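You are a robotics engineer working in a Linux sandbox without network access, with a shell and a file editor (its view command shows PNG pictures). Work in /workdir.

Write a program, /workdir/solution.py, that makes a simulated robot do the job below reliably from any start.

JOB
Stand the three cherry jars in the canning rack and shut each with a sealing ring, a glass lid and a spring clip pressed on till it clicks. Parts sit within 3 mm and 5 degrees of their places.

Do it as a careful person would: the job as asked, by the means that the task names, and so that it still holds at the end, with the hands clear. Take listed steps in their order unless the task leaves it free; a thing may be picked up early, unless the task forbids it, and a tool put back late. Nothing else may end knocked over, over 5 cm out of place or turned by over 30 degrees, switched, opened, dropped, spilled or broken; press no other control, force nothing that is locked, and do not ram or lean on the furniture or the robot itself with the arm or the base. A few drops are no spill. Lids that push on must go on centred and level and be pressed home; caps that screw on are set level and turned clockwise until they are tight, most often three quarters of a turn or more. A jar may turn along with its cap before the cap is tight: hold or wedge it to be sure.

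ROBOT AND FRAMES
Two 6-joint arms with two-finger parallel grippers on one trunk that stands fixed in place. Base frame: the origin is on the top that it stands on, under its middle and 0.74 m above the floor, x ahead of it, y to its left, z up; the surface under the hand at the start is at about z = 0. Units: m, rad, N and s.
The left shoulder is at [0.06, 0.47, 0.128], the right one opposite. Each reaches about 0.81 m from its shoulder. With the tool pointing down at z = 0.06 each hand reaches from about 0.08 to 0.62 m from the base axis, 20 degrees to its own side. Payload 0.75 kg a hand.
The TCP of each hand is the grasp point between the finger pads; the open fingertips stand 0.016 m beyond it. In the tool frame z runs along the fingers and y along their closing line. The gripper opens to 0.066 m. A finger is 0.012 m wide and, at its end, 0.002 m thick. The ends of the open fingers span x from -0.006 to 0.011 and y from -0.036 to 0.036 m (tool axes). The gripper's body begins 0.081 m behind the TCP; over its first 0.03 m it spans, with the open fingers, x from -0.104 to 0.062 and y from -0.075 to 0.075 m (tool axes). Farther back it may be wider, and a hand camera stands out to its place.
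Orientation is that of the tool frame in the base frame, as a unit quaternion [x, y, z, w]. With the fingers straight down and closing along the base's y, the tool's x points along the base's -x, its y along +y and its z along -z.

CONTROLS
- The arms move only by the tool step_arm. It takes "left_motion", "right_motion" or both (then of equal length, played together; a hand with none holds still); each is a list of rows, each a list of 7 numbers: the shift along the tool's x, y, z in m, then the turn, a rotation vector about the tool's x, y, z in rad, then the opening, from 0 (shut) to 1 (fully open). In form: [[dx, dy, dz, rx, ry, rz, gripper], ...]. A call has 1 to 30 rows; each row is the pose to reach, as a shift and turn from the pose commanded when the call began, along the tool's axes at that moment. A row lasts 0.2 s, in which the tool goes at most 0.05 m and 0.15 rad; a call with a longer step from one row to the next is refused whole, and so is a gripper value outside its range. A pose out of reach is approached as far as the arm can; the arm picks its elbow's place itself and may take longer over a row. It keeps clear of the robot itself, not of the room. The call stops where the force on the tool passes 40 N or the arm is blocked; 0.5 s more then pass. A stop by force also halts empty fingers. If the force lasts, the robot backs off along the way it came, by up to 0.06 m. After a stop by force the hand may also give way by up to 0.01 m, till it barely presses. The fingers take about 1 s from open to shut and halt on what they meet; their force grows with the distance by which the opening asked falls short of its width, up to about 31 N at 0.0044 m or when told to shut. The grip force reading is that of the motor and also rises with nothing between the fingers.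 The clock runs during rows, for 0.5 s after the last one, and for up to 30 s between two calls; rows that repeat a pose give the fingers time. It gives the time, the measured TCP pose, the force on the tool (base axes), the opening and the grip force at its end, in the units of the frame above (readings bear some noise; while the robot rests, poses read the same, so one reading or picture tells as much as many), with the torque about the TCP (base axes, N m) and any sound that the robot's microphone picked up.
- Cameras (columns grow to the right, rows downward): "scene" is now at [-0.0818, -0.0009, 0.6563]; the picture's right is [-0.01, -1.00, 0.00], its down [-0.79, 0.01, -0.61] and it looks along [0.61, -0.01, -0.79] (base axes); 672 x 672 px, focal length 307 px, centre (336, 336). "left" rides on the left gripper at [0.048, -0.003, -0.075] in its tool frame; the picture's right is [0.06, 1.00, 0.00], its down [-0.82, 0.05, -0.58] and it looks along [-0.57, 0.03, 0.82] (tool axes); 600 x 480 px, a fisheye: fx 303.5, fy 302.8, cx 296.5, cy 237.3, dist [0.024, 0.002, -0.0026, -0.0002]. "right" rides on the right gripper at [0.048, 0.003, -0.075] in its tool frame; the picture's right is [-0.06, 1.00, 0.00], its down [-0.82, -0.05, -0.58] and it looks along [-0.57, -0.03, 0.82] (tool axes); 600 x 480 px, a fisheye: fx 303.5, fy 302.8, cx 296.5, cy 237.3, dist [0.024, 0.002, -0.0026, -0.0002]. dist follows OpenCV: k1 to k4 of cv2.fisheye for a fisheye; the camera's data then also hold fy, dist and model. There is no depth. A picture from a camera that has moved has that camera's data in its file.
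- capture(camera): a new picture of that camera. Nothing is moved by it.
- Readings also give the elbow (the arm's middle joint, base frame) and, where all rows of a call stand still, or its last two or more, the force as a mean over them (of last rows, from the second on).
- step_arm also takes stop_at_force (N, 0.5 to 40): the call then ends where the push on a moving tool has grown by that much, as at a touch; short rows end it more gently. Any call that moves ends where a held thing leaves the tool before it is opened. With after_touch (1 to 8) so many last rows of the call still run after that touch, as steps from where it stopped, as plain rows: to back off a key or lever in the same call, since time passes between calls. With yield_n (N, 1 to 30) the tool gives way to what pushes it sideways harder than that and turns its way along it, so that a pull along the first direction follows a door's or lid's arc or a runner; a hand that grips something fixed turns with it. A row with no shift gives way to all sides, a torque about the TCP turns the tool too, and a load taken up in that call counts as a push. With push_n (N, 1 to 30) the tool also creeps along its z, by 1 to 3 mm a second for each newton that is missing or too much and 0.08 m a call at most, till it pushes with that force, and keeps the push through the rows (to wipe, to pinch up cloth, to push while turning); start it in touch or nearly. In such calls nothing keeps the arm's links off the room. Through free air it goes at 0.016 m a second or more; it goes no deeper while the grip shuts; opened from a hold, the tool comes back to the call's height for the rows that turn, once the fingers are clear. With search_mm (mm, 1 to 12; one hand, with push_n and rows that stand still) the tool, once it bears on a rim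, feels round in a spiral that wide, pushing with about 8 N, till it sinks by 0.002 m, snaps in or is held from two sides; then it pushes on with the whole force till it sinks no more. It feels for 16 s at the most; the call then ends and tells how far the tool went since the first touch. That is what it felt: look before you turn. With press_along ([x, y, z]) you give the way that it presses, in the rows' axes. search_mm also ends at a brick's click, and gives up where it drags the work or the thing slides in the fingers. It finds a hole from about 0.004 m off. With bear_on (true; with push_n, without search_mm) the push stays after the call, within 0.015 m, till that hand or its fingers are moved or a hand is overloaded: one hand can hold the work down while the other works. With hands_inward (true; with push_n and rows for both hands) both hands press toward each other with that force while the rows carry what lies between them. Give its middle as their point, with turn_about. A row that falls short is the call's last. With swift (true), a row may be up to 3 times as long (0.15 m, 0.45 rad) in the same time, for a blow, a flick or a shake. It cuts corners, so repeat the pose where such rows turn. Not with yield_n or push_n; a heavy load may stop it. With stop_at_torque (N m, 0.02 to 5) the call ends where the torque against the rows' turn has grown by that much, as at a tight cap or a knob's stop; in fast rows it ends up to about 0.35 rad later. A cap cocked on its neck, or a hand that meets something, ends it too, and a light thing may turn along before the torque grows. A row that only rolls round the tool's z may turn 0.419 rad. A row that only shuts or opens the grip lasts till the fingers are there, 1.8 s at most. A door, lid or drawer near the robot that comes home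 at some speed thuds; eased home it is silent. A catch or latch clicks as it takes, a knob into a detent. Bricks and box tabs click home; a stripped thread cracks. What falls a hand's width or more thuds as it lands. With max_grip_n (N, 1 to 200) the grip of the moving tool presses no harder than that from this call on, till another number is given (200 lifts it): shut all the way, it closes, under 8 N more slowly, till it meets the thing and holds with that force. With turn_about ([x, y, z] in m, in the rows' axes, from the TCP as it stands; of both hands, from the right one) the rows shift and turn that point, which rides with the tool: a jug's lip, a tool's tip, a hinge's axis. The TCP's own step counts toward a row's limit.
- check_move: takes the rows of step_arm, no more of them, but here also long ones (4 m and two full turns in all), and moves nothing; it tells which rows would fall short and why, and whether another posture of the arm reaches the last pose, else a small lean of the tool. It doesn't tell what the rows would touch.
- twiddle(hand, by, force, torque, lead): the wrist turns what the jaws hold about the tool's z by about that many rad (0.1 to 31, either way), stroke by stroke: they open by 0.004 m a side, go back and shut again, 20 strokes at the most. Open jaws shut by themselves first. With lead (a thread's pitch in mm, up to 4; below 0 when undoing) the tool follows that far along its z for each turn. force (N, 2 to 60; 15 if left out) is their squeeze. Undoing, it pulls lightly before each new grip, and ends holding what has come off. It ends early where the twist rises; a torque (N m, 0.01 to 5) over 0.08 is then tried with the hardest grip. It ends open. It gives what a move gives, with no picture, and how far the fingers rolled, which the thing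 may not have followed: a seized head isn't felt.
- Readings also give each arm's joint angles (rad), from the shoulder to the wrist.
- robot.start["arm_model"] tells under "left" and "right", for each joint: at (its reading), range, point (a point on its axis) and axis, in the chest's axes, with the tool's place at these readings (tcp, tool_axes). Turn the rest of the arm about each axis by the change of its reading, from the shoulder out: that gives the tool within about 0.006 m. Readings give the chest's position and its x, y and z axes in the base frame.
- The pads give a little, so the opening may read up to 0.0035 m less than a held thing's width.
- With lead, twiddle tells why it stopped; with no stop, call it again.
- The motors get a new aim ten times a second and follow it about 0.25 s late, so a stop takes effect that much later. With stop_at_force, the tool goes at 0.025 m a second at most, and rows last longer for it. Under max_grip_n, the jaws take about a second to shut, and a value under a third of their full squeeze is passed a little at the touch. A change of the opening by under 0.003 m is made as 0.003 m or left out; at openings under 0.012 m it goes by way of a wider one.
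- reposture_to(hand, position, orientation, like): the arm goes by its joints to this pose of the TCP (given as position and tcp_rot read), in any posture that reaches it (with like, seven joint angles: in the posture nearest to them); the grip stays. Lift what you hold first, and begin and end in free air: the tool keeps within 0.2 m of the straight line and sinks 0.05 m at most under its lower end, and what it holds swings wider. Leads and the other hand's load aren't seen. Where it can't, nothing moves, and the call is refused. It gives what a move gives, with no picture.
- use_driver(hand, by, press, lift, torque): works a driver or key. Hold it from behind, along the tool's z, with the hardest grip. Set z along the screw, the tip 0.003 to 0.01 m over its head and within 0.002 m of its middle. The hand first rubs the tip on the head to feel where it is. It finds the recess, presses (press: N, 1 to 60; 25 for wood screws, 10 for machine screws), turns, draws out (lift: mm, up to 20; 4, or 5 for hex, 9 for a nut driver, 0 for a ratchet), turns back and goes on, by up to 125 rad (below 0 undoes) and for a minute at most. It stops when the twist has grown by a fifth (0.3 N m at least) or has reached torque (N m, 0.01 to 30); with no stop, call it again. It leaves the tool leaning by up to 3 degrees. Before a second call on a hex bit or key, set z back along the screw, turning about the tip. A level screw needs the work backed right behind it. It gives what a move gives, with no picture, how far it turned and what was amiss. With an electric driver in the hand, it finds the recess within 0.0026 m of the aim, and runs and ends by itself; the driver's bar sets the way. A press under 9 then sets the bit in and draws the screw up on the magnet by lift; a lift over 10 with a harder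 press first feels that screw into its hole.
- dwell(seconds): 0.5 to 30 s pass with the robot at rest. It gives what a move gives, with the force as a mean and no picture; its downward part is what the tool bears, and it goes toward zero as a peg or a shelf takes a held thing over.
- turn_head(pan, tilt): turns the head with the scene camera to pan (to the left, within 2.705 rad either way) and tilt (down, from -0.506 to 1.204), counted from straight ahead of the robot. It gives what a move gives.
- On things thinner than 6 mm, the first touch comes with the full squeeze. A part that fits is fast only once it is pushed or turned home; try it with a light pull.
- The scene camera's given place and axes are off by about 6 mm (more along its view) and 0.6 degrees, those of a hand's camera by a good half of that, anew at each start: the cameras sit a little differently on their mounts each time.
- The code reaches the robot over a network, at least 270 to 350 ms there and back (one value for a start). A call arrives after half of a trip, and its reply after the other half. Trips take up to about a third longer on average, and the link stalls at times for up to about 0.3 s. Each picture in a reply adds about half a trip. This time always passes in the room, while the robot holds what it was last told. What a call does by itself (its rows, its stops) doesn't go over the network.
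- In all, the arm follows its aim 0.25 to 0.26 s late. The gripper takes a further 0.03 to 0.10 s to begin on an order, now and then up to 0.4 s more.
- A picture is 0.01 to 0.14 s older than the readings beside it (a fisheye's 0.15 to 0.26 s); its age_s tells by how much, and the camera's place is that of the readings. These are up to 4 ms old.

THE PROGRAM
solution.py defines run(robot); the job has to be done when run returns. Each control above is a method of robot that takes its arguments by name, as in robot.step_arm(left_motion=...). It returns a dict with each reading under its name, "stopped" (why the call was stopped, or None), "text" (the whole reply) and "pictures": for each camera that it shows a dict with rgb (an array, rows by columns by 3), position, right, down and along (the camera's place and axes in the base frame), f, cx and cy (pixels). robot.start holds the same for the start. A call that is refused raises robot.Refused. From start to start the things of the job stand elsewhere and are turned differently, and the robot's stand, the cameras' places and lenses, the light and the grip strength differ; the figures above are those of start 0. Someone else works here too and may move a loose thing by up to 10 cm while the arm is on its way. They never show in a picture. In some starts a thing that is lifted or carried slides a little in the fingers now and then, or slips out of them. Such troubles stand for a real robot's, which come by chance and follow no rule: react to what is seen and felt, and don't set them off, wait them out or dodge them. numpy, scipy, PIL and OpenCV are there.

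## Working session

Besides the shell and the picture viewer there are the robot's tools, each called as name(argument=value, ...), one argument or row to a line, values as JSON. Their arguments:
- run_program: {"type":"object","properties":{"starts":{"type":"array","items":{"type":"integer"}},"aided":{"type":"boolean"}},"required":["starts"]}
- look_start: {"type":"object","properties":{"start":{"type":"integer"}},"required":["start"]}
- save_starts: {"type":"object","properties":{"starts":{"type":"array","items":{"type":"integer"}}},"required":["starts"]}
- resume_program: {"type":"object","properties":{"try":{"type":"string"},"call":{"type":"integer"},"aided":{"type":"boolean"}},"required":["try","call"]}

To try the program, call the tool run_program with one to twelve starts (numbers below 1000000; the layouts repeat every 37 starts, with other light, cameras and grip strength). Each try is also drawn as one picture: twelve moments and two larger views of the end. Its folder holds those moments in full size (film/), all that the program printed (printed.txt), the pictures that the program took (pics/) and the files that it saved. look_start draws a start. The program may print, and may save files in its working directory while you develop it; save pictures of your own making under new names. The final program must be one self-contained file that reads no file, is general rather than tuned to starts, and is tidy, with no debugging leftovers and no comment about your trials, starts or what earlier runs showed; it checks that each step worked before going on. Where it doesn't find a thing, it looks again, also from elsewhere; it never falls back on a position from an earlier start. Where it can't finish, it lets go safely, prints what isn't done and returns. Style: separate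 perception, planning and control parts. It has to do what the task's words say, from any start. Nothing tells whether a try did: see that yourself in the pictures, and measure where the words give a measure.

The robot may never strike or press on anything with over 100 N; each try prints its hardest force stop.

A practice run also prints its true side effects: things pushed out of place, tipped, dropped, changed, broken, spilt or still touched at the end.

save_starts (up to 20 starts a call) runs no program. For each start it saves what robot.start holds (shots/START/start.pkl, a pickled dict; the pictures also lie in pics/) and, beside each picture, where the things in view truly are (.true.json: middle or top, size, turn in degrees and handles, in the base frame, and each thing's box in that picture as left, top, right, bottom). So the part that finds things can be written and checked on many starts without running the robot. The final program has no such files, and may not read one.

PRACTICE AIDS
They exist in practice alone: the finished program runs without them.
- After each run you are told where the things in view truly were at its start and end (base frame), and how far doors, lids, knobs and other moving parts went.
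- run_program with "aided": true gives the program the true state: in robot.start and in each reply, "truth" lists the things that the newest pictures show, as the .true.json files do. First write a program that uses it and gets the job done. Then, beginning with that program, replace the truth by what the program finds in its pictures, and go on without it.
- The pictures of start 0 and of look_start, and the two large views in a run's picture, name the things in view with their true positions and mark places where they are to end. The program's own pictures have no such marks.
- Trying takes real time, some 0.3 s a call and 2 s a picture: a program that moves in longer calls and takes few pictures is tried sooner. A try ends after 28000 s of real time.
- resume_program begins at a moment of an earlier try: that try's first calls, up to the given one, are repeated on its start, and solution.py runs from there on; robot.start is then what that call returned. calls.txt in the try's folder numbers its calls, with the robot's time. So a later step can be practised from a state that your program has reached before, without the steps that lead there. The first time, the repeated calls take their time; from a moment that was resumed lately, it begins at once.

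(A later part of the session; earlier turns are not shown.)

```bash
cd /workdir && cat dev/src/70_workcell* dev/src/80_scout*
```

```text
@dataclass
class Load:
    """A thing in a hand, its pose in the tool frame, and the opening at which it was gripped."""
    thing: Thing
    grasp: Grasp
    hold: np.ndarray
    width: float


class Workcell:
    """Both arms among the things that are known: moves through free air, and looks."""

    def __init__(self, robot):
        self.link = Link(robot)
        self.arms = self.link.arms
        self.models = {side: arm.model for side, arm in self.arms.items()}
        self.fixtures = robot_fixtures([arm.nominal.shoulder for arm in self.arms.values()])
        self.world = World()
        self.unexplored = [Box(pose(), (1.0, 1.0, 0.1)), Box(pose(X), (0.52, 1.0, 0.2))]
        self.parked = set()

    def other(self, arm):
        return next(other for other in self.arms.values() if other is not arm)

    def obstacles(self, without=None):
        return self.world.shapes(without) + self.fixtures + self.unexplored

    def planner(self, arm, without=None):
        other, load = self.other(arm), arm.load
        shapes = self.obstacles(without) + arm_shapes(other.model, other.q)
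        if load is None:
            return Planner(arm.model, shapes, arm.opening)
        return Planner(arm.model, shapes, arm.width, apply(load.hold, HULLS[load.thing.kind]))

    def go(self, arm, q, without=None):
        """Move to joint angles along a free path."""
        if q is None or not np.isfinite(q).all():
            raise Trouble(f"the {arm.side} arm can't get to where it is needed")
        self.parked.discard(arm)
        arm.travel(self.planner(arm, without).route(arm.q, q), 0.04 if arm.load is None else 0.028)

    def park(self, arm):
        if arm not in self.parked:
            shoulder = arm.nominal.shoulder
            outward = 0.5 * np.sign(shoulder[1])
            self.go(arm, arm.model.joints(
                pose(shoulder * (1, 1, 0) + 0.22 * heading(outward) + 0.28 * Z, tool_axes(outward))))
            self.parked.add(arm)

    def free_arm(self, side):
        """The arm of that side, with the other one out of its way."""
        self.park(self.other(self.arms[side]))
        return self.arms[side]

    def nearest_side(self, point):
        """The arm for a look at a point: the one that is out already, unless it is far from it."""
        return min(SIDES, key=lambda side: norm(point - self.arms[side].nominal.shoulder)
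                   + 0.15 * (self.arms[side] in self.parked))

    def look(self, arm, target):
        """A picture from where the hand is; near the rack it also tells where the rack stands."""
        view = arm.look()
        if self.world.on_rack(target):
            view.rack = locate_rack(view, self.world.rack)
            if view.rack is not None:
                self.world.furniture["rack"] = view.rack
        return view

    def look_at(self, arm, target, distance, seen=(), **wishes):
        """Go and take a picture of target, from another side than the views in seen."""
        planner, eyes = self.planner(arm), [view.eye for view in seen]
        postures = (plan_view(planner, arm.q, target, distance + more, eyes, **wishes) for more in (0.0, 0.05, 0.12))
        self.go(arm, next((q for q in postures if q is not None), None))
        return self.look(arm, target)

    def overview(self):
        """A picture of the whole table from the head, with both arms out of the way."""
        for arm in self.arms.values():
            self.park(arm)
        self.link.call("turn_head", pan=0.0, tilt=0.95)
        picture = self.link.picture("scene")
        return View(picture, given_camera(picture))


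# =====================================================================================
# The job
# =====================================================================================

class Scout:
    """Learns the arms' errors and finds the things, and finds them again when they have moved."""

    TABLE = ((0.0, -0.68), (0.7, 0.68))
    SPOTS = ((0.2, 0.52), (0.44, 0.52), (0.46, 0.28), (0.44, 0.06), (0.16, 0.06), (0.18, 0.28))
    CALIBRATION_VIEWS = 7
    LIKELY = {"jar": 0.15, "ring": 0.22, "lid": 0.22, "clip": 0.24}
    CERTAIN = {"jar": 0.25, "ring": 0.3, "lid": 0.3, "clip": 0.34}
    # How far off its seat a part may be measured: sideways, in height and in tilt.
    LIMITS = {"jar": (0.003, 0.003, rad(4)), "ring": (0.0015, 0.0013, rad(2.2)),
              "lid": (0.002, 0.002, rad(3.5)), "clip": (0.0022, 0.005, rad(8))}

    def __init__(self, cell):
        self.cell, self.world = cell, cell.world

    def explore(self):
        for _ in range(3):
            self.take_overview()
            if self.calibrate():
                break
        else:
            raise Trouble("the hand cameras don't make out the rack")
        views, plans = self.survey(self.table_spots(0.0))
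        self.measure_furniture(views)
        self.world.loose = [thing for kind in SEATS for thing in self.candidates(kind, views, plans, 3, [])[:3]]
        self.cell.unexplored = []

    def take_overview(self):
        """Find the furniture and the jars roughly."""
        view = self.cell.overview()
        for name in ("rack", "ring board", "clip board", "pot", "leaflet"):
            found = find(name, [view], [Plan(*self.TABLE, 0.004)], 1)
            if found and found[0].score > 0.25:
                self.world.furniture[name] = found[0].frame
        if "rack" not in self.world.furniture:
            raise Trouble("the rack is not to be seen")
        self.world.loose = [jar for jar in find("jar", [view], [Plan(*self.TABLE, 0.002)], 3)[:3]
                            if jar.score > self.LIKELY["jar"]]
        self.cell.unexplored = [Box(pose(), (1.0, 1.0, 0.03 if len(self.world.loose) == 3 else JAR_HEIGHT))]

    def calibrate(self):
        """Look at the rack's holes from many postures; tells whether one model fits all the views."""
        calibration = Calibration(self.cell.models, self.world.rack)
        for side in SIDES:
            arm, used = self.cell.free_arm(side), 0
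            lens = View(self.cell.link.start["pictures"][side], pose())
            postures = rack_viewpoints(self.cell.planner(arm), calibration.rack[:3, 3], 60)
            for _ in range(2 * self.CALIBRATION_VIEWS):
                gains = [calibration.gain(side, q, lens) - travel(arm.q, q) for q in postures]
                self.cell.go(arm, postures.pop(np.argmax(gains)))
                view = arm.look()
                match = match_holes(view, calibration.rack, *((0.04, 0.125, 0.09) if used < 2 else (0.02, 0.05, 0.03)))
                if match is not None:
                    used += 1
                    if calibration.add(side, arm.q, view, *match[:2]) > 1.0:
                        return False
                    self.world.furniture["rack"] = calibration.rack
                if used == self.CALIBRATION_VIEWS:
                    break
            else:
                return False
        return True

    def table_spots(self, stagger):
        """Points that cover the table, each with the arm that is to look at it."""
        return [(side, np.array([x + stagger, sign * (y + stagger), 0.0]))
                for side, sign in (("right", -1), ("left", 1)) for x, y in self.SPOTS]

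    def survey(self, spots):
        views = [self.cell.look_at(self.cell.free_arm(side), spot, 0.3, slant=0.0) for side, spot in spots]
        return views, [Plan.around(spot, 0.17, 0.0015) for _, spot in spots]

    def measure_furniture(self, views):
        """Make the places of the furniture exact, with a look of their own for the tall things."""
        furniture = self.world.furniture
        for name in sorted(furniture.keys() - {"rack"}):
            centre = furniture[name][:3, 3]
            good = best_views(views, centre, 4)
            if name in ("pot", "leaflet"):
                front = centre - (POT_RADIUS * X if name == "pot" else 0.0)
                good = [self.cell.look_at(self.cell.free_arm(self.cell.nearest_side(front)), front, 0.33, along=X)]
            found = place(place(Thing(name, furniture[name]), good, 0.012, 8), good, 0.002) if good else None
            if found and found.score > 0.2:
                furniture[name] = found.frame

    def candidates(self, kind, views, plans, count, known):
        """Likely things of a kind in the views, other than those known; best first."""
        taken = [thing.position for thing in known if thing.kind == kind or kind == "lid"]
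        if kind == "lid":
            taken += list(apply(self.world.rack, CUPS))
        else:
            taken += [self.world.part(kind, cup).position for cup, stack in enumerate(self.world.stacks) if kind in stack]
        return [thing for thing in find(kind, views, plans, count + len(taken))
                if thing.score > self.LIKELY[kind] and all(norm((thing.position - other)[:2]) > 0.025 for other in taken)]

    def inspect(self, thing, side):
        """Measure a loose thing from close by; returns the views, or None if it is not there."""
        arm, views = self.cell.free_arm(side), []
        for _ in range(3):
            views.append(self.cell.look_at(arm, middle(thing), 0.17, views))
            if len(views) > 1:
                found = self.measure(thing, views)
                if found.score > self.CERTAIN[thing.kind]:
                    thing.frame, thing.score = found.frame, found.score
                    return views
        return None

    def measure(self, thing, views):
        """The thing as the views show it, at or near the place where it is taken to be."""
        align_views(views, self.world.rack)
        cup = self.world.cup_under(thing)
        if thing.kind == "lid" and cup is not None:
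            # The ring shows more plainly than the glass over it, so the lid is known by veiling the ring.
            bare = bare_stretches(self.world.part("ring", cup), views)
            return Thing("lid", self.world.seat("lid", cup), 1 - bare.mean())
        options = [place(thing, views, 0.002, 9)]
        if options[0].score < 1.3 * self.CERTAIN[thing.kind] and thing.position[2] < 0.05:
            others = [other for other in self.world.loose if other is not thing]
            plans = [Plan.around(thing.position, 0.04, 0.001)] * len(views)
            options += self.candidates(thing.kind, views, plans, 1, others)[:1]
        best = max(options, key=by_score)
        return max(place(best, views, 0.001, 7), best, key=by_score)

    def confirm(self, arm, thing, views):
        """Take a last look at a thing that the hand is poised over."""
        view = self.cell.look(arm, thing.position)
        if thing.kind == "lid" and self.world.cup_under(thing) is not None:
            return
        align_views(views + [view], self.world.rack)
        seen = place(thing, views + [view], 0.001)
        score, share = likeness(look_of(seen), seen.frame, view)
        if share > 0.3 and score < 0.4 * thing.score:
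            raise Trouble("it has moved")
        thing.frame = seen.frame

    def sits(self, arm, thing, cup):
        """Look whether a part that was just let go sits as it should."""
        views = [self.cell.look(arm, thing.position)]
        if thing.kind == "jar":
            thing.frame = self.world.seat("jar", cup)
        for _ in range(2):
            views.append(self.cell.look_at(arm, middle(thing), 0.17, views, slant=0.6))
            seen = self.measure(thing, views)
            if seen.score > self.LIKELY[thing.kind]:
                thing.frame = seen.frame
                off = inv(self.world.seat(thing.kind, cup)) @ seen.frame
                errors = norm(off[:2, 3]), abs(off[2, 3]), angle_between(off[:3, 2], Z)
                askew = thing.kind == "lid" and bare_stretches(self.world.part("ring", cup), views).max() > 0.6
                if np.less(errors, self.LIMITS[thing.kind]).all() and not askew:
                    return True
        return False

    def search(self, kind, near=None):
        """Find a thing that is missing: round where it was, then all over the table."""
        rounds = [self.table_spots(0.04), self.table_spots(-0.04)]
        if near is not None:
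            side, foot = self.cell.nearest_side(near), near * (1, 1, 0)
            rounds.insert(0, [(side, foot + 0.05 * step) for step in spokes(3)])
            self.cell.unexplored = [Drum(pose(foot), 0.13, 0.0, JAR_HEIGHT if kind == "jar" else BLOCK_TOP)]
        try:
            for spots in rounds:
                for thing in self.candidates(kind, *self.survey(spots), 2, self.world.loose)[:3]:
                    self.world.loose.append(thing)
                    if self.inspect(thing, self.cell.nearest_side(thing.position)):
                        return thing
                    self.world.loose.remove(thing)
        finally:
            self.cell.unexplored = []
        raise Trouble(f"no {kind} is to be found")

    def find_rack(self, arm):
        """Look at the rack from above, wherever within a hand's width it has gone."""
        views = []
        for _ in range(2):
            views.append(self.cell.look_at(arm, self.world.rack[:3, 3], 0.3, views))
            if views[-1].rack is not None:
                return
            for guess in find("rack", views[-1:], [Plan.around(self.world.rack[:3, 3], 0.14, 0.002)], 1)[:1]:
                swing = wrap(bearing(guess.frame[:, 0]) - bearing(self.world.rack[:, 0]), 2 * np.pi / 3)
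                rack = locate_rack(views[-1], flat_pose(*guess.position, bearing(self.world.rack[:, 0]) + swing))
                if rack is not None:
                    self.world.furniture["rack"] = rack
                    return
        raise Trouble("the rack is not to be found")
```

```bash
cd /workdir && cat dev/src/90_job*
```

```text
class Job:
    """Puts the parts in their places one by one, and checks each."""

    MOST_TRIES = 12
    LIFT = 0.025
    # The heights above its seat at which a part is centred on the way down; at the last it is let go.
    STOPS = {"jar": (0.026, 0.0), "ring": (0.009, 0.0045), "lid": (0.014, 0.0005), "clip": (0.032, 0.012, 0.0025)}
    PRESSES = (14, 20, 25, 29, 32, 35)

    def __init__(self, robot):
        self.cell = Workcell(robot)
        self.world = self.cell.world
        self.scout = Scout(self.cell)
        self.current = None
        self.clicked = set()

    def do(self):
        self.cell.link.take_over()
        self.scout.explore()
        tries = Counter()
        while True:
            kind, cup = next((step for step in self.open_steps() if tries[step] < self.MOST_TRIES), (None, None))
            if kind is None:
                return
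            tries[kind, cup] += 1
            try:
                self.let_go()
                self.advance(kind, cup)
            except Trouble as trouble:
                print(f"{kind} for cup {cup + 1}: {trouble}")

    def open_steps(self):
        """The parts (kind, cup) that can be worked on next: jars, rings, lids, then clips, the far ones first."""
        for height, kind in enumerate(SEATS):
            shoulder = self.cell.arms["left" if kind in ("jar", "clip") else "right"].nominal.shoulder
            for cup in np.argsort(-norm(apply(self.world.rack, CUPS) - shoulder, axis=1)):
                parts = len(self.world.stacks[cup])
                if parts == height or (kind == "clip" and parts > height and cup not in self.clicked):
                    yield kind, cup

    def advance(self, kind, cup):
        """Bring a part one move nearer to being fast in its place."""
        if kind in self.world.stacks[cup]:
            self.press(cup)
            return
        if self.current not in self.world.loose or self.current.kind != kind:
            self.current = self.choose(kind)
        move, views = self.prepare(self.current, cup)
        arm = self.cell.free_arm(move.side)
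        self.pick(arm, self.current, move, views)
        if move.final:
            self.seat(arm, cup, move)
        else:
            self.set_down(arm, move.goal)

    def choose(self, kind):
        """The loose thing of a kind to go on with: one that is on the rack, else the easiest to pick up."""
        def price(thing):
            picks = Handling(self.cell.models, self.cell.obstacles(thing), kind).picks(thing)
            return min(least(picks), 9.0) - thing.score - 5 * self.world.on_rack(thing.position)

        return min((thing for thing in self.world.loose if thing.kind == kind), key=price, default=None) \
            or self.scout.search(kind)

    def plan(self, thing, cup):
        seatings = plan_seatings(self.cell.models, self.world, self.cell.fixtures, thing.kind, cup, thing)
        return Handling(self.cell.models, self.cell.obstacles(thing), thing.kind).plan(thing, seatings)

    def prepare(self, thing, cup):
        """Measure a thing and plan its next move."""
        views = self.scout.inspect(thing, self.plan(thing, cup).side or self.cell.nearest_side(thing.position))
        if views is None:
            self.world.loose.remove(thing)
            self.current = self.scout.search(thing.kind, thing.position)
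            raise Trouble("it was not where it had been seen")
        move = self.plan(thing, cup)
        if move.side is None:
            raise Trouble("there is no way to get it to its seat")
        return move, views

    def pick(self, arm, thing, move, views):
        grasp, spin = move.grasp, inv(thing.frame) @ move.source
        planned, entry = move.source @ grasp.tool, move.source[:3, :3] @ grasp.entry
        thing.failed += (planned[:3, :3],)
        arm.grip(grasp.opening)
        self.cell.go(arm, arm.model.joints(shifted(planned, entry + APPROACH * Z)))
        self.scout.confirm(arm, thing, views)
        thing.frame = thing.frame @ spin
        goal, up = thing.frame @ grasp.tool, unit(entry)
        arm.settle(shifted(goal, entry), TIP)
        if arm.lower(goal, TIP, up=up) > 0.003:
            arm.shift(entry)
            raise Trouble("the fingers don't get down round it")
        hold = inv(arm.tool) @ thing.frame
        arm.grip(0.0, grasp.force)
        if abs(arm.width - grasp.width) > min(0.003, 0.6 * grasp.width):
            arm.grip(grasp.opening)
            arm.shift(entry)
            raise Trouble("the fingers did not close on it as they should")
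        self.world.loose.remove(thing)
        arm.take(Load(thing, grasp, centred(hold, grasp), arm.width))
        arm.shift(self.LIFT * unit(up + Z))
        self.check_hold(arm)
        thing.failed = ()

    def check_hold(self, arm, views=()):
        """Make sure that the thing is still held, and see how it sits in the fingers now."""
        load = arm.load
        if not arm.holding:
            raise Trouble("it has slipped out of the fingers")
        if views:
            seen = place_held(Thing(load.thing.kind, arm.tool @ load.hold), views, arm.tool)
            if seen.score > self.scout.LIKELY[seen.kind]:
                load.hold = inv(arm.tool) @ seen.frame

    def carry(self, arm, goal, height):
        """Bring the held thing above a goal, keeping to the pose that it is to have there."""
        self.cell.go(arm, arm.model.joints(shifted(goal, height * Z) @ inv(arm.load.hold)))

    def set_down(self, arm, goal):
        """Lay the held thing on the table."""
        kind = arm.load.thing.kind
        self.carry(arm, goal, HEADROOM[kind])
        self.check_hold(arm, [self.cell.look(arm, goal[:3, 3])])
        tool, point = goal @ inv(arm.load.hold), arm.load.hold[:3, 3]
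        arm.settle(shifted(tool, 0.012 * Z), point, 0.003)
        arm.lower(tool, point, 0.002)
        self.release(arm)

    def release(self, arm):
        """Open the fingers and lift them clear; the thing counts as loose where it was let go."""
        load = arm.load
        load.thing.frame = arm.tool @ load.hold
        self.world.loose.append(load.thing)
        arm.take(None)
        arm.grip(load.grasp.opening)
        closing = arm.tool[:3, 1]
        arm.shift(HEADROOM[load.thing.kind] * unit(Z - closing[2] * closing))

    def seat(self, arm, cup, move):
        """Put the held part on its seat."""
        thing, kind = arm.load.thing, arm.load.thing.kind
        spin = flat_pose(0, 0, 0, bearing((inv(self.world.seat(kind, cup)) @ move.goal)[:, 0]))
        for _ in range(3):
            self.carry(arm, self.world.seat(kind, cup) @ spin, HEADROOM[kind])
            if self.aim(arm, cup) and self.insert(arm, self.world.seat(kind, cup) @ spin):
                self.release(arm)
                self.accept(arm, thing, cup)
                return
        raise Trouble("it does not go down on to its seat")

    def aim(self, arm, cup):
        """Above a seat, see where rack and held part are; tells whether the seat is still below."""
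        kind, helper = arm.load.thing.kind, self.cell.other(arm)
        seat = self.world.seat(kind, cup)[:3, 3]
        views = []
        if kind != "ring":
            held = apply(arm.tool @ arm.load.hold, HULLS[kind].mean(0))
            views.append(self.cell.look_at(helper, held - 0.01 * Z, 0.19, slant=0.85, along=arm.tool[:3, 1]))
            arm.hide(views[0], [np.sign((views[0].eye - held) @ arm.tool[:3, 1])])
        views.append(self.cell.look(arm, seat))
        if kind == "ring":
            jar = place_under_ring(self.world.part("jar", cup), views[0])
            if jar.score > self.scout.CERTAIN["jar"]:
                self.world.stacks[cup]["jar"] = inv(self.world.rack) @ jar.frame
                views[0].rack = self.world.rack
        if all(view.rack is None for view in views):
            self.scout.find_rack(helper)
        align_views(views, self.world.rack)
        self.check_hold(arm, views)
        self.cell.park(helper)
        return norm(self.world.seat(kind, cup)[:3, 3] - seat) < 0.006

    def insert(self, arm, goal):
        """Lower the held part on to a goal; if it does not get there, lift it again and say so."""
        kind, hold = arm.load.thing.kind, arm.load.hold
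        tool, point = goal @ inv(hold), hold[:3, 3]
        arm.settle(shifted(tool, self.STOPS[kind][0] * Z), point)
        for height in self.STOPS[kind][1:]:
            left = arm.lower(shifted(tool, height * Z), point, 0.0025 if kind in ("jar", "lid") else 0.001)
            self.check_hold(arm)
            if left > 0.004:
                arm.shift((HEADROOM[kind] - height - left) * Z)
                return False
        if kind == "ring":
            arm.trim(tool, point, 0.0004)
        elif kind != "clip":
            arm.rest()
        return True

    def press(self, cup):
        """Press the clip down with shut fingers, harder and harder till it clicks."""
        clip, heard = self.world.part("clip", cup), self.cell.link.heard
        side, tool = plan_press(self.cell.models, self.cell.obstacles(), clip)
        arm = self.cell.free_arm(side)
        arm.grip(0.0, 10)
        self.cell.go(arm, arm.model.joints(shifted(tool, 0.03 * Z)))
        before = self.world.rack
        self.cell.look(arm, clip.position)
        tool = self.world.rack @ inv(before) @ tool
        heard.clear()
        try:
            arm.settle(shifted(tool, 0.008 * Z), TIP)
            arm.lower(shifted(tool, -0.002 * Z), TIP)
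            for force in self.PRESSES:
                if "snap" not in heard:
                    arm.press(force)
        except Trouble as trouble:
            print(f"clip on cup {cup + 1}: {trouble}")
        arm.shift(0.03 * Z)
        if "snap" in heard:
            self.clicked.add(cup)
        else:
            self.recheck(arm, cup)

    def recheck(self, arm, cup):
        """Look whether the top part in a cup still sits as it should; if not, it counts as loose."""
        stack = self.world.stacks[cup]
        kind = list(stack)[-1]
        thing = self.world.part(kind, cup)
        del stack[kind]
        self.world.loose.append(thing)
        self.accept(arm, thing, cup)

    def accept(self, arm, thing, cup):
        """Count a part as being in its place if it is seen to sit there."""
        if self.scout.sits(arm, thing, cup):
            self.world.loose.remove(thing)
            self.world.stacks[cup][thing.kind] = inv(self.world.rack) @ thing.frame

    def let_go(self):
        """Set down what is still held, and lift the hands clear."""
        for arm in self.cell.arms.values():
            if arm.load is not None and arm.holding:
                self.set_aside(arm)
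            elif arm.load is not None:
                thing = arm.load.thing
                thing.frame = pose(apply(arm.tool, TIP) * (1, 1, 0)) @ LOOKS[thing.kind].rest
                self.world.loose.append(thing)
                arm.take(None)
            if self.cell.planner(arm).clearance(arm.q)[0] < 0.01:
                arm.shift(0.04 * Z)

    def set_aside(self, arm):
        load = arm.load
        handling = Handling(self.cell.models, self.cell.obstacles(), load.thing.kind)
        for rest in RESTS[load.thing.kind][::-1 if load.thing.kind == "clip" else 1]:
            stages = handling.stages(rest)
            away = norm(stages[:, :2, 3] - arm.tool[:2, 3], axis=1)
            for _, goal in handling.landings([(arm.side, load.grasp)], *handling.releases(stages, away, rest.tilts)).values():
                self.set_down(arm, goal)
                return

    def undone(self):
        missing = [f"no {kind} on cup {cup + 1}" for cup, stack in enumerate(self.world.stacks)
                   for kind in SEATS if kind not in stack]
        return missing + [f"the clip on cup {cup + 1} has not clicked" for cup, stack in enumerate(self.world.stacks)
                          if "clip" in stack and cup not in self.clicked]


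def run(robot):
    job = Job(robot)
    for step in (job.do, job.let_go, job.cell.overview):
        try:
            step()
        except Trouble as trouble:
            print(f"Gave up: {trouble}")
    undone = job.undone()
    print("Not done: " + "; ".join(undone) if undone else "All three jars are in the rack and shut.")
```

```bash
cd /workdir && cat dev/src/50_planning*
```

```text
# =====================================================================================
# Planning
# =====================================================================================

@dataclass
class Box:
    frame: np.ndarray
    half: tuple

    def distance(self, points):
        beyond = np.abs((points - self.frame[:3, 3]) @ self.frame[:3, :3]) - self.half
        return norm(np.maximum(beyond, 0), axis=-1) + np.minimum(beyond.max(-1), 0)


@dataclass
class Drum:
    """A cylinder about the z axis of a frame."""
    frame: np.ndarray
    radius: float
    bottom: float
    top: float

    def distance(self, points):
        local = (points - self.frame[:3, 3]) @ self.frame[:3, :3]
        out = np.hypot(local[..., 0], local[..., 1]) - self.radius
        up = np.maximum(local[..., 2] - self.top, self.bottom - local[..., 2])
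        return np.hypot(np.maximum(out, 0), np.maximum(up, 0)) + np.minimum(np.maximum(out, up), 0)


@dataclass
class Rod:
    start: np.ndarray
    end: np.ndarray
    radius: float

    def distance(self, points):
        along, offset = self.end - self.start, points - self.start
        share = np.clip((offset * along).sum(-1) / (along * along).sum(-1), 0, 1)
        return norm(offset - share[..., None] * along, axis=-1) - self.radius


def box_points(low, high, spacing):
    """Points over the surface of a box."""
    lines = [np.linspace(a, b, int(np.ceil((b - a) / spacing)) + 1) for a, b in zip(low, high)]
    grid = np.stack(np.meshgrid(*lines), -1).reshape(-1, 3)
    return grid[(np.isclose(grid, low) | np.isclose(grid, high)).any(1)]


def drum_points(radius, low, high):
    return np.concatenate([radius * spokes(12) + height * Z
                           for height in np.linspace(low, high, int((high - low) / 0.03) + 2)])


FINGER_TIP = 0.016
TIP = np.array([0.003, 0.0, FINGER_TIP])
FULL_OPENING = 0.066
# Cross-sections of a finger: place along the tool's z, least and greatest x, thickness.
FINGER_SECTIONS = np.array([[-0.081, -0.02, 0.02, 0.03], [-0.052, -0.028, 0.029, 0.032],
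                            [-0.04, -0.023, 0.023, 0.029], [-0.02, -0.014, 0.018, 0.02],
                            [0.0, -0.008, 0.013, 0.0095], [FINGER_TIP, -0.003, 0.009, 0.003]])
HAND_BODY = np.concatenate([box_points((-0.022, -0.078, -0.098), (0.022, 0.078, -0.075), 0.025),
                            box_points((-0.118, -0.024, -0.135), (-0.04, 0.024, -0.096), 0.025),
                            box_points((0.042, -0.012, -0.092), (0.062, 0.012, -0.072), 0.02),
                            drum_points(0.04, -0.19, -0.1)])


def finger_points(width):
    points = []
    for z in (FINGER_TIP, 0.008, 0.0, -0.012, -0.026, -0.04, -0.052, -0.066):
        low, high, thick = (np.interp(z, FINGER_SECTIONS[:, 0], FINGER_SECTIONS[:, k]) for k in (1, 2, 3))
        points += [(x, sign * (width / 2 + y), z)
                   for x in (low, high) for y in (0.0, thick) for sign in (-1, 1)]
    return np.array(points)


def hand_points(width, load=None):
    """Points over the hand and its load, and the room that each is to be given."""
    points = np.concatenate([HAND_BODY, finger_points(width)])
    room = np.interp(points[:, 2], (-0.07, FINGER_TIP), (0.007, 0.0))
    if load is None:
        return points, room
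    return np.r_[points, load], np.r_[room, np.zeros(len(load))]


def robot_fixtures(shoulders):
    """The head's pole and the feet of the arms."""
    shapes = [Drum(pose(), 0.055, 0.0, 0.12), Rod(0.1 * Z, np.array([-0.09, 0.0, 0.6]), 0.03)]
    for shoulder in shoulders:
        foot = pose(shoulder * (1, 1, 0))
        shapes += [Drum(foot, 0.105, 0.0, 0.02), Drum(foot, 0.07, 0.0, 0.16),
                   Box(foot @ pose((-0.12, 0.0, 0.04)), (0.09, 0.06, 0.04))]
    return shapes


def arm_shapes(model, q):
    """An arm as an obstacle for the other."""
    (elbow, wrist, _), tool = model.nominal.chain(q), model.tool(q)
    return [Rod(model.nominal.shoulder, elbow, 0.07), Rod(elbow, wrist, 0.06),
            Rod(wrist, tool[:3, 3], 0.05), Box(tool @ pose((-0.02, 0, -0.08)), (0.1, 0.09, 0.065))]


class Planner:
    """Collision checks and paths for one arm with its fingers and load as they are."""

    JOINT_MARGINS = np.array([0.12, 0.12, 0.12, 0.12, 0.12, 0.06])
    LEAST_ELBOW, LEAST_WRIST = 0.5, 0.25
    MOST_FOREARM_ROLL = 1.75
    MARGIN, LOADED_MARGIN = 0.025, 0.017
    LINK_RADIUS = 0.045
    GUARD_RADIUS = 0.122  # the robot itself keeps its hands this far from their feet
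    STEPS = np.array([0.03, 0.03, 0.04, 0.08, 0.08, 0.12])
    GRID = np.array([0.025, 0.025, 0.0125])

    def __init__(self, model, obstacles, width=FULL_OPENING, load=None):
        self.model, self.obstacles = model, obstacles
        self.upright, self.most_tilt = Z, np.pi
        self.points, self.room = hand_points(width, load)
        self.bare = len(self.points) - (0 if load is None else len(load))
        foot = model.nominal.shoulder * (1, 1, 0)
        self.guard = Rod(foot, foot + 0.04 * Z, self.GUARD_RADIUS)
        self.low = model.nominal.low + self.JOINT_MARGINS
        self.high = model.nominal.high - self.JOINT_MARGINS
        self.low[[2, 3, 4]] = self.LEAST_ELBOW, -self.MOST_FOREARM_ROLL, self.LEAST_WRIST
        self.high[3] = self.MOST_FOREARM_ROLL

    def allowed(self, q, slack=0.0):
        return np.all((q >= self.low - slack) & (q <= self.high + slack), -1)

    def clearance(self, path):
        """The least gap to anything, for each set of joint angles."""
        path = np.atleast_2d(path)
        elbow, wrist, read = self.model.nominal.chain(path)
        tools = self.model.tool(path)
        hand, as_read = (self.points @ frames[:, :3, :3].transpose(0, 2, 1) + frames[:, None, :3, 3]
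                         for frames in (tools, read))
        shares = np.linspace(0, 1.05, 8)[:, None]
        forearm = elbow[:, None] + shares * (wrist - elbow)[:, None]
        upper_arm = Rod(self.model.nominal.shoulder, elbow[:, None], self.LINK_RADIUS)
        gaps = (np.minimum(hand[..., 2] + 0.002, upper_arm.distance(hand)) - self.room).min(1)
        gaps = np.minimum(gaps, self.guard.distance(as_read[:, :self.bare]).min(1))
        probes = np.concatenate([forearm, (tools[:, :3, 3] - 0.06 * tools[:, :3, 2])[:, None]], 1)
        for shape in self.obstacles:
            distances = shape.distance(probes)
            gaps = np.minimum(gaps, distances[:, :-1].min(1) - self.LINK_RADIUS)
            near = distances[:, -1] < gaps + 0.16
            if near.any():
                gaps[near] = np.minimum(gaps[near], (shape.distance(hand[near]) - self.room).min(1))
        return gaps

    def _levelled(self, path):
        """The same places of the wrist with the hand turned so that its load tilts no more than it may."""
        if self.most_tilt >= np.pi:
            return path
        tools = self.model.tool(path)
        up = tools[:, :3, :3] @ self.upright
        excess = np.maximum(np.arccos(np.clip(up[:, 2:], -1, 1)) - self.most_tilt, 0)
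        axes = Rotation.from_rotvec(np.nan_to_num(unit(np.cross(up, Z)) * excess)).as_matrix() @ tools[:, :3, :3]
        return self.model.joints(
            pose(tools[:, :3, 3] + Kinematics.HAND * (axes[:, :, 2] - tools[:, :3, 2]), axes))

    def _between(self, first, second):
        count = int(np.nan_to_num(np.abs(second - first) / self.STEPS).max()) + 2
        return self._levelled(np.linspace(first, second, count))

    def _free(self, first, second, room):
        path = self._between(first, second)
        return (self.allowed(path[1:-1], self.JOINT_MARGINS).all() and np.abs(np.diff(path, axis=0)).max() < 0.3
                and (self.clearance(path) > room(path)).all())

    def route(self, start, goal):
        """Joint angles along a free path, which keeps less than the margin only near its ends."""
        tools, gaps = self.model.tool(np.array([start, goal])), self.clearance([start, goal])
        self.low, self.high = np.minimum(self.low, start), np.maximum(self.high, start)
        self.upright, loaded = tools[0, 2, :3], self.bare < len(self.points)
        margin = self.LOADED_MARGIN if loaded else self.MARGIN
        for growth, tilt in ((0.3, 0.02), (0.1, 0.15), (0.0, 0.35)):
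            def room(path):
                away = norm(self.model.tool(path)[:, None, :3, 3] - tools[:, :3, 3], axis=2)
                return np.minimum(margin, (gaps - 0.002 + growth * np.maximum(away - 0.03, 0)).min(1))

            self.most_tilt = angle_between(self.upright, tools[1, 2, :3]) + tilt if loaded else np.pi
            far = norm(tools[1, :3, 3] - tools[0, :3, 3]) > 0.07
            for corners in itertools.chain(self._low_way(start, goal) if loaded and far else [],
                                           self._ways(start, goal, room)):
                if all(self._free(a, b, room) for a, b in zip(corners, corners[1:])):
                    self._straighten(corners, room)
                    return np.concatenate([[start]] + [self._between(a, b)[1:] for a, b in zip(corners, corners[1:])])
        raise Trouble("there is no free way for the arm")

    def _low_way(self, start, goal):
        """Corners of the path on which a fall would do the load least harm: low, and over bare table."""
        centre = self.points[self.bare:].mean(0)
        tools = self.model.tool(self._levelled(np.linspace(start, goal, 30)))
        ends = np.array([apply(tool, centre) for tool in self.model.tool(np.array([start, goal]))])
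        lines = map(np.arange, ends.min(0) - (0.125, 0.125, 0.0125), ends.max(0) + (0.13, 0.13, 0.09), self.GRID)
        places = np.r_[ends, np.stack(np.meshgrid(*lines), -1).reshape(-1, 3)]
        away = norm(places[:, None] - ends, axis=2)
        axes = tools[np.rint(29 * away[:, 0] / away.sum(1)).astype(int), :3, :3]
        q = np.r_[[start, goal], self.model.joints(pose(places - axes @ centre, axes))[2:]]
        usable = self.allowed(q, 0.05) | (np.arange(len(q)) < 2)
        places, q = places[usable], q[usable]
        clutter = sum(ramp(shape.distance(places * (1, 1, 0) + 0.01 * Z), 0.04, 0.0) for shape in self.obstacles)
        price = 1 + places[:, 2] / 0.04 + 2 * clutter + (np.maximum(self.MARGIN - self.clearance(q), 0) / 0.0015) ** 2
        a, b = cKDTree(places / self.GRID).query_pairs(1.8, output_type="ndarray").T
        lengths = norm(places[a] - places[b], axis=1) + 0.02 * np.abs(q[a] - q[b]).sum(1)
        graph = coo_matrix(((price[a] + price[b]) * lengths + 1e-9, (a, b)), shape=(len(q), len(q)))
        onward, way = csgraph.dijkstra(graph, directed=False, indices=1, return_predecessors=True)[1], [0]
        while onward[way[-1]] >= 0:
            way.append(onward[way[-1]])
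        return [list(q[way])] if way[-1] == 1 else []

    def _ways(self, start, goal, room):
        """Corners of paths to try: straight, over the top, then by way of random postures."""
        yield [start, goal]
        for lift in (0.07, 0.14, 0.22, 0.32, 0.45):
            yield [start, *self._levelled(np.array([start, goal]) + (0, -lift, 0, 0, lift / 2, 0)), goal]
        random, reached = np.random.default_rng(0), ([], [])
        for attempt in range(300):
            end, spread = (start, goal)[attempt % 2], min(1.0, 0.1 + attempt / 100)
            stray = random.normal(size=6) * (0.5, 0.4, 0.4, 0.4, 0.4, 0.6) - (0, 0.5, 0.1, 0, -0.3, 0)
            via = end + random.uniform() ** 2 * (start + goal - 2 * end) + spread * stray
            via = self._levelled(np.clip(via, self.low, self.high)[None])[0]
            if not self.allowed(via) or self.clearance(via) <= room(via[None]):
                continue
            ahead, behind = (next((way for way in [[first]] + ways[-4:] if self._free(way[-1], via, room)), None)
                             for first, ways in zip((start, goal), reached))
            if ahead and behind:
                yield ahead + [via] + behind[::-1]
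            for way, ways in zip((ahead, behind), reached):
                ways += [way + [via]] if way else []

    def _straighten(self, corners, room):
        for _, k in itertools.product(range(3), range(1, len(corners) - 1)):
            corner = self._levelled((corners[k - 1] + 6 * corners[k] + corners[k + 1])[None] / 8)[0]
            if self._free(corners[k - 1], corner, room) and self._free(corner, corners[k + 1], room):
                corners[k] = corner

    def best(self, tools, near, margin, costs=0.0):
        """Joint angles for the cheapest of some tool poses that is in reach and clear, or None."""
        q = self.model.joints(np.array(tools))
        prices = np.where(self.allowed(q), travel(near, q) + strain(q) + costs, np.inf)
        return next((q[k] for k in np.argsort(prices)[:np.isfinite(prices).sum()]
                     if self.clearance(q[k])[0] > margin), None)

    def landing(self, tools, rise, costs=0.0):
        """Of tool poses that are entered from rise away, the cheapest: (cost, index)."""
        leans = np.arccos(np.clip(-tools[:, 2, 2], -1, 1))
        prices = np.where(leans < 1.35, 0.3 * leans ** 2 + costs, np.inf)
        index = np.flatnonzero(np.isfinite(prices))
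        index = index[(tools[index, 2, :3] @ self.points.T - self.room).min(1) + tools[index, 2, 3] > -0.002]
        best = (np.inf, None)
        if len(index) == 0:
            return best
        q, above = self.model.joints(tools[index]), self.model.joints((pose(rise) @ tools)[index])
        fits = self.allowed(q) & self.allowed(above) & (np.abs(above - q).max(1) < 0.7)
        prices = np.where(fits, prices[index] + strain(q), np.inf)
        for k in np.argsort(prices):
            if prices[k] >= best[0]:
                break
            gap = self.clearance(np.linspace(q[k], above[k], 4)).min()
            if gap > 0.0:
                best = min(best, (prices[k] + 60 * max(0.0, 0.005 - gap), index[k]))
        return best


def strain(q):
    """A price for postures that are stretched, twisted or near the straight wrist."""
    return (0.6 * np.maximum(0, 1.1 - q[..., 2]) + 0.05 * q[..., 3] ** 2
            + 0.5 * np.maximum(0, 0.6 - q[..., 4]) + 0.2 * np.maximum(0, np.abs(q[..., 5]) - 2.4))


def travel(first, second):
    """A rough price of moving between two sets of joint angles."""
    return np.abs(second - first) @ (0.3, 0.3, 0.2, 0.15, 0.1, 0.1)


SIGHT = unit(np.array([-0.25, 0.0, 1.0]))


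def viewing_pose(model, target, distance, azimuth, slant, roll):
    """A tool pose that shows target clear of the fingers, seen slanted towards azimuth."""
    level = turn(1, -np.arctan2(SIGHT[0], SIGHT[2]))
    axes = tool_axes(azimuth, slant) @ turn(2, roll) @ level
    return pose(target - axes @ (model.mount[:3, 3] + distance * SIGHT), axes)


def plan_view(planner, q, target, distance, seen_from=(), slant=0.35, along=0 * X):
    """Joint angles for a clear look at target: about that slanted, along a line, and unlike earlier looks."""
    options = []
    for tilt, azimuth in itertools.product((0.1, 0.35, 0.6, 0.85, 1.05), np.arange(12) * np.pi / 6):
        back = np.cos(tilt) * Z - np.sin(tilt) * heading(azimuth)
        sight = target + np.linspace(0.035, distance, 20)[:, None] * back
        hidden = sum(shape.distance(sight).min() < 0.012 for shape in planner.obstacles)
        alike = sum(max(0.0, 0.75 - angle_between(back, eye - target)) for eye in seen_from)
        cost = abs(tilt - slant) + 2.0 * hidden + 3.0 * alike - 2.0 * abs(back @ along)
        options += [(viewing_pose(planner.model, target, distance, azimuth, tilt, roll), cost)
                    for roll in np.arange(8) * np.pi / 4]
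    tools, costs = zip(*options)
    return planner.best(tools, q, 0.025, np.array(costs))


def rack_viewpoints(planner, centre, count):
    """Joint angles for varied looks at the rack."""
    outward = bearing(centre - planner.model.nominal.shoulder)
    draws = np.random.default_rng(0).uniform((0.19, outward - 1.8, 0.0, -np.pi), (0.34, outward + 1.8, 0.85, np.pi), (600, 4))
    q = planner.model.joints(np.array([viewing_pose(planner.model, centre, *draw) for draw in draws]))
    q = q[planner.allowed(q)]
    return list(q[planner.clearance(q) > 0.045][:count])


def pinch_pose(point, azimuth, lean):
    """The tool pose with the middle of the fingertips at point and a level closing line."""
    axes = tool_axes(azimuth, lean)
    return pose(point - axes @ TIP, axes)
```

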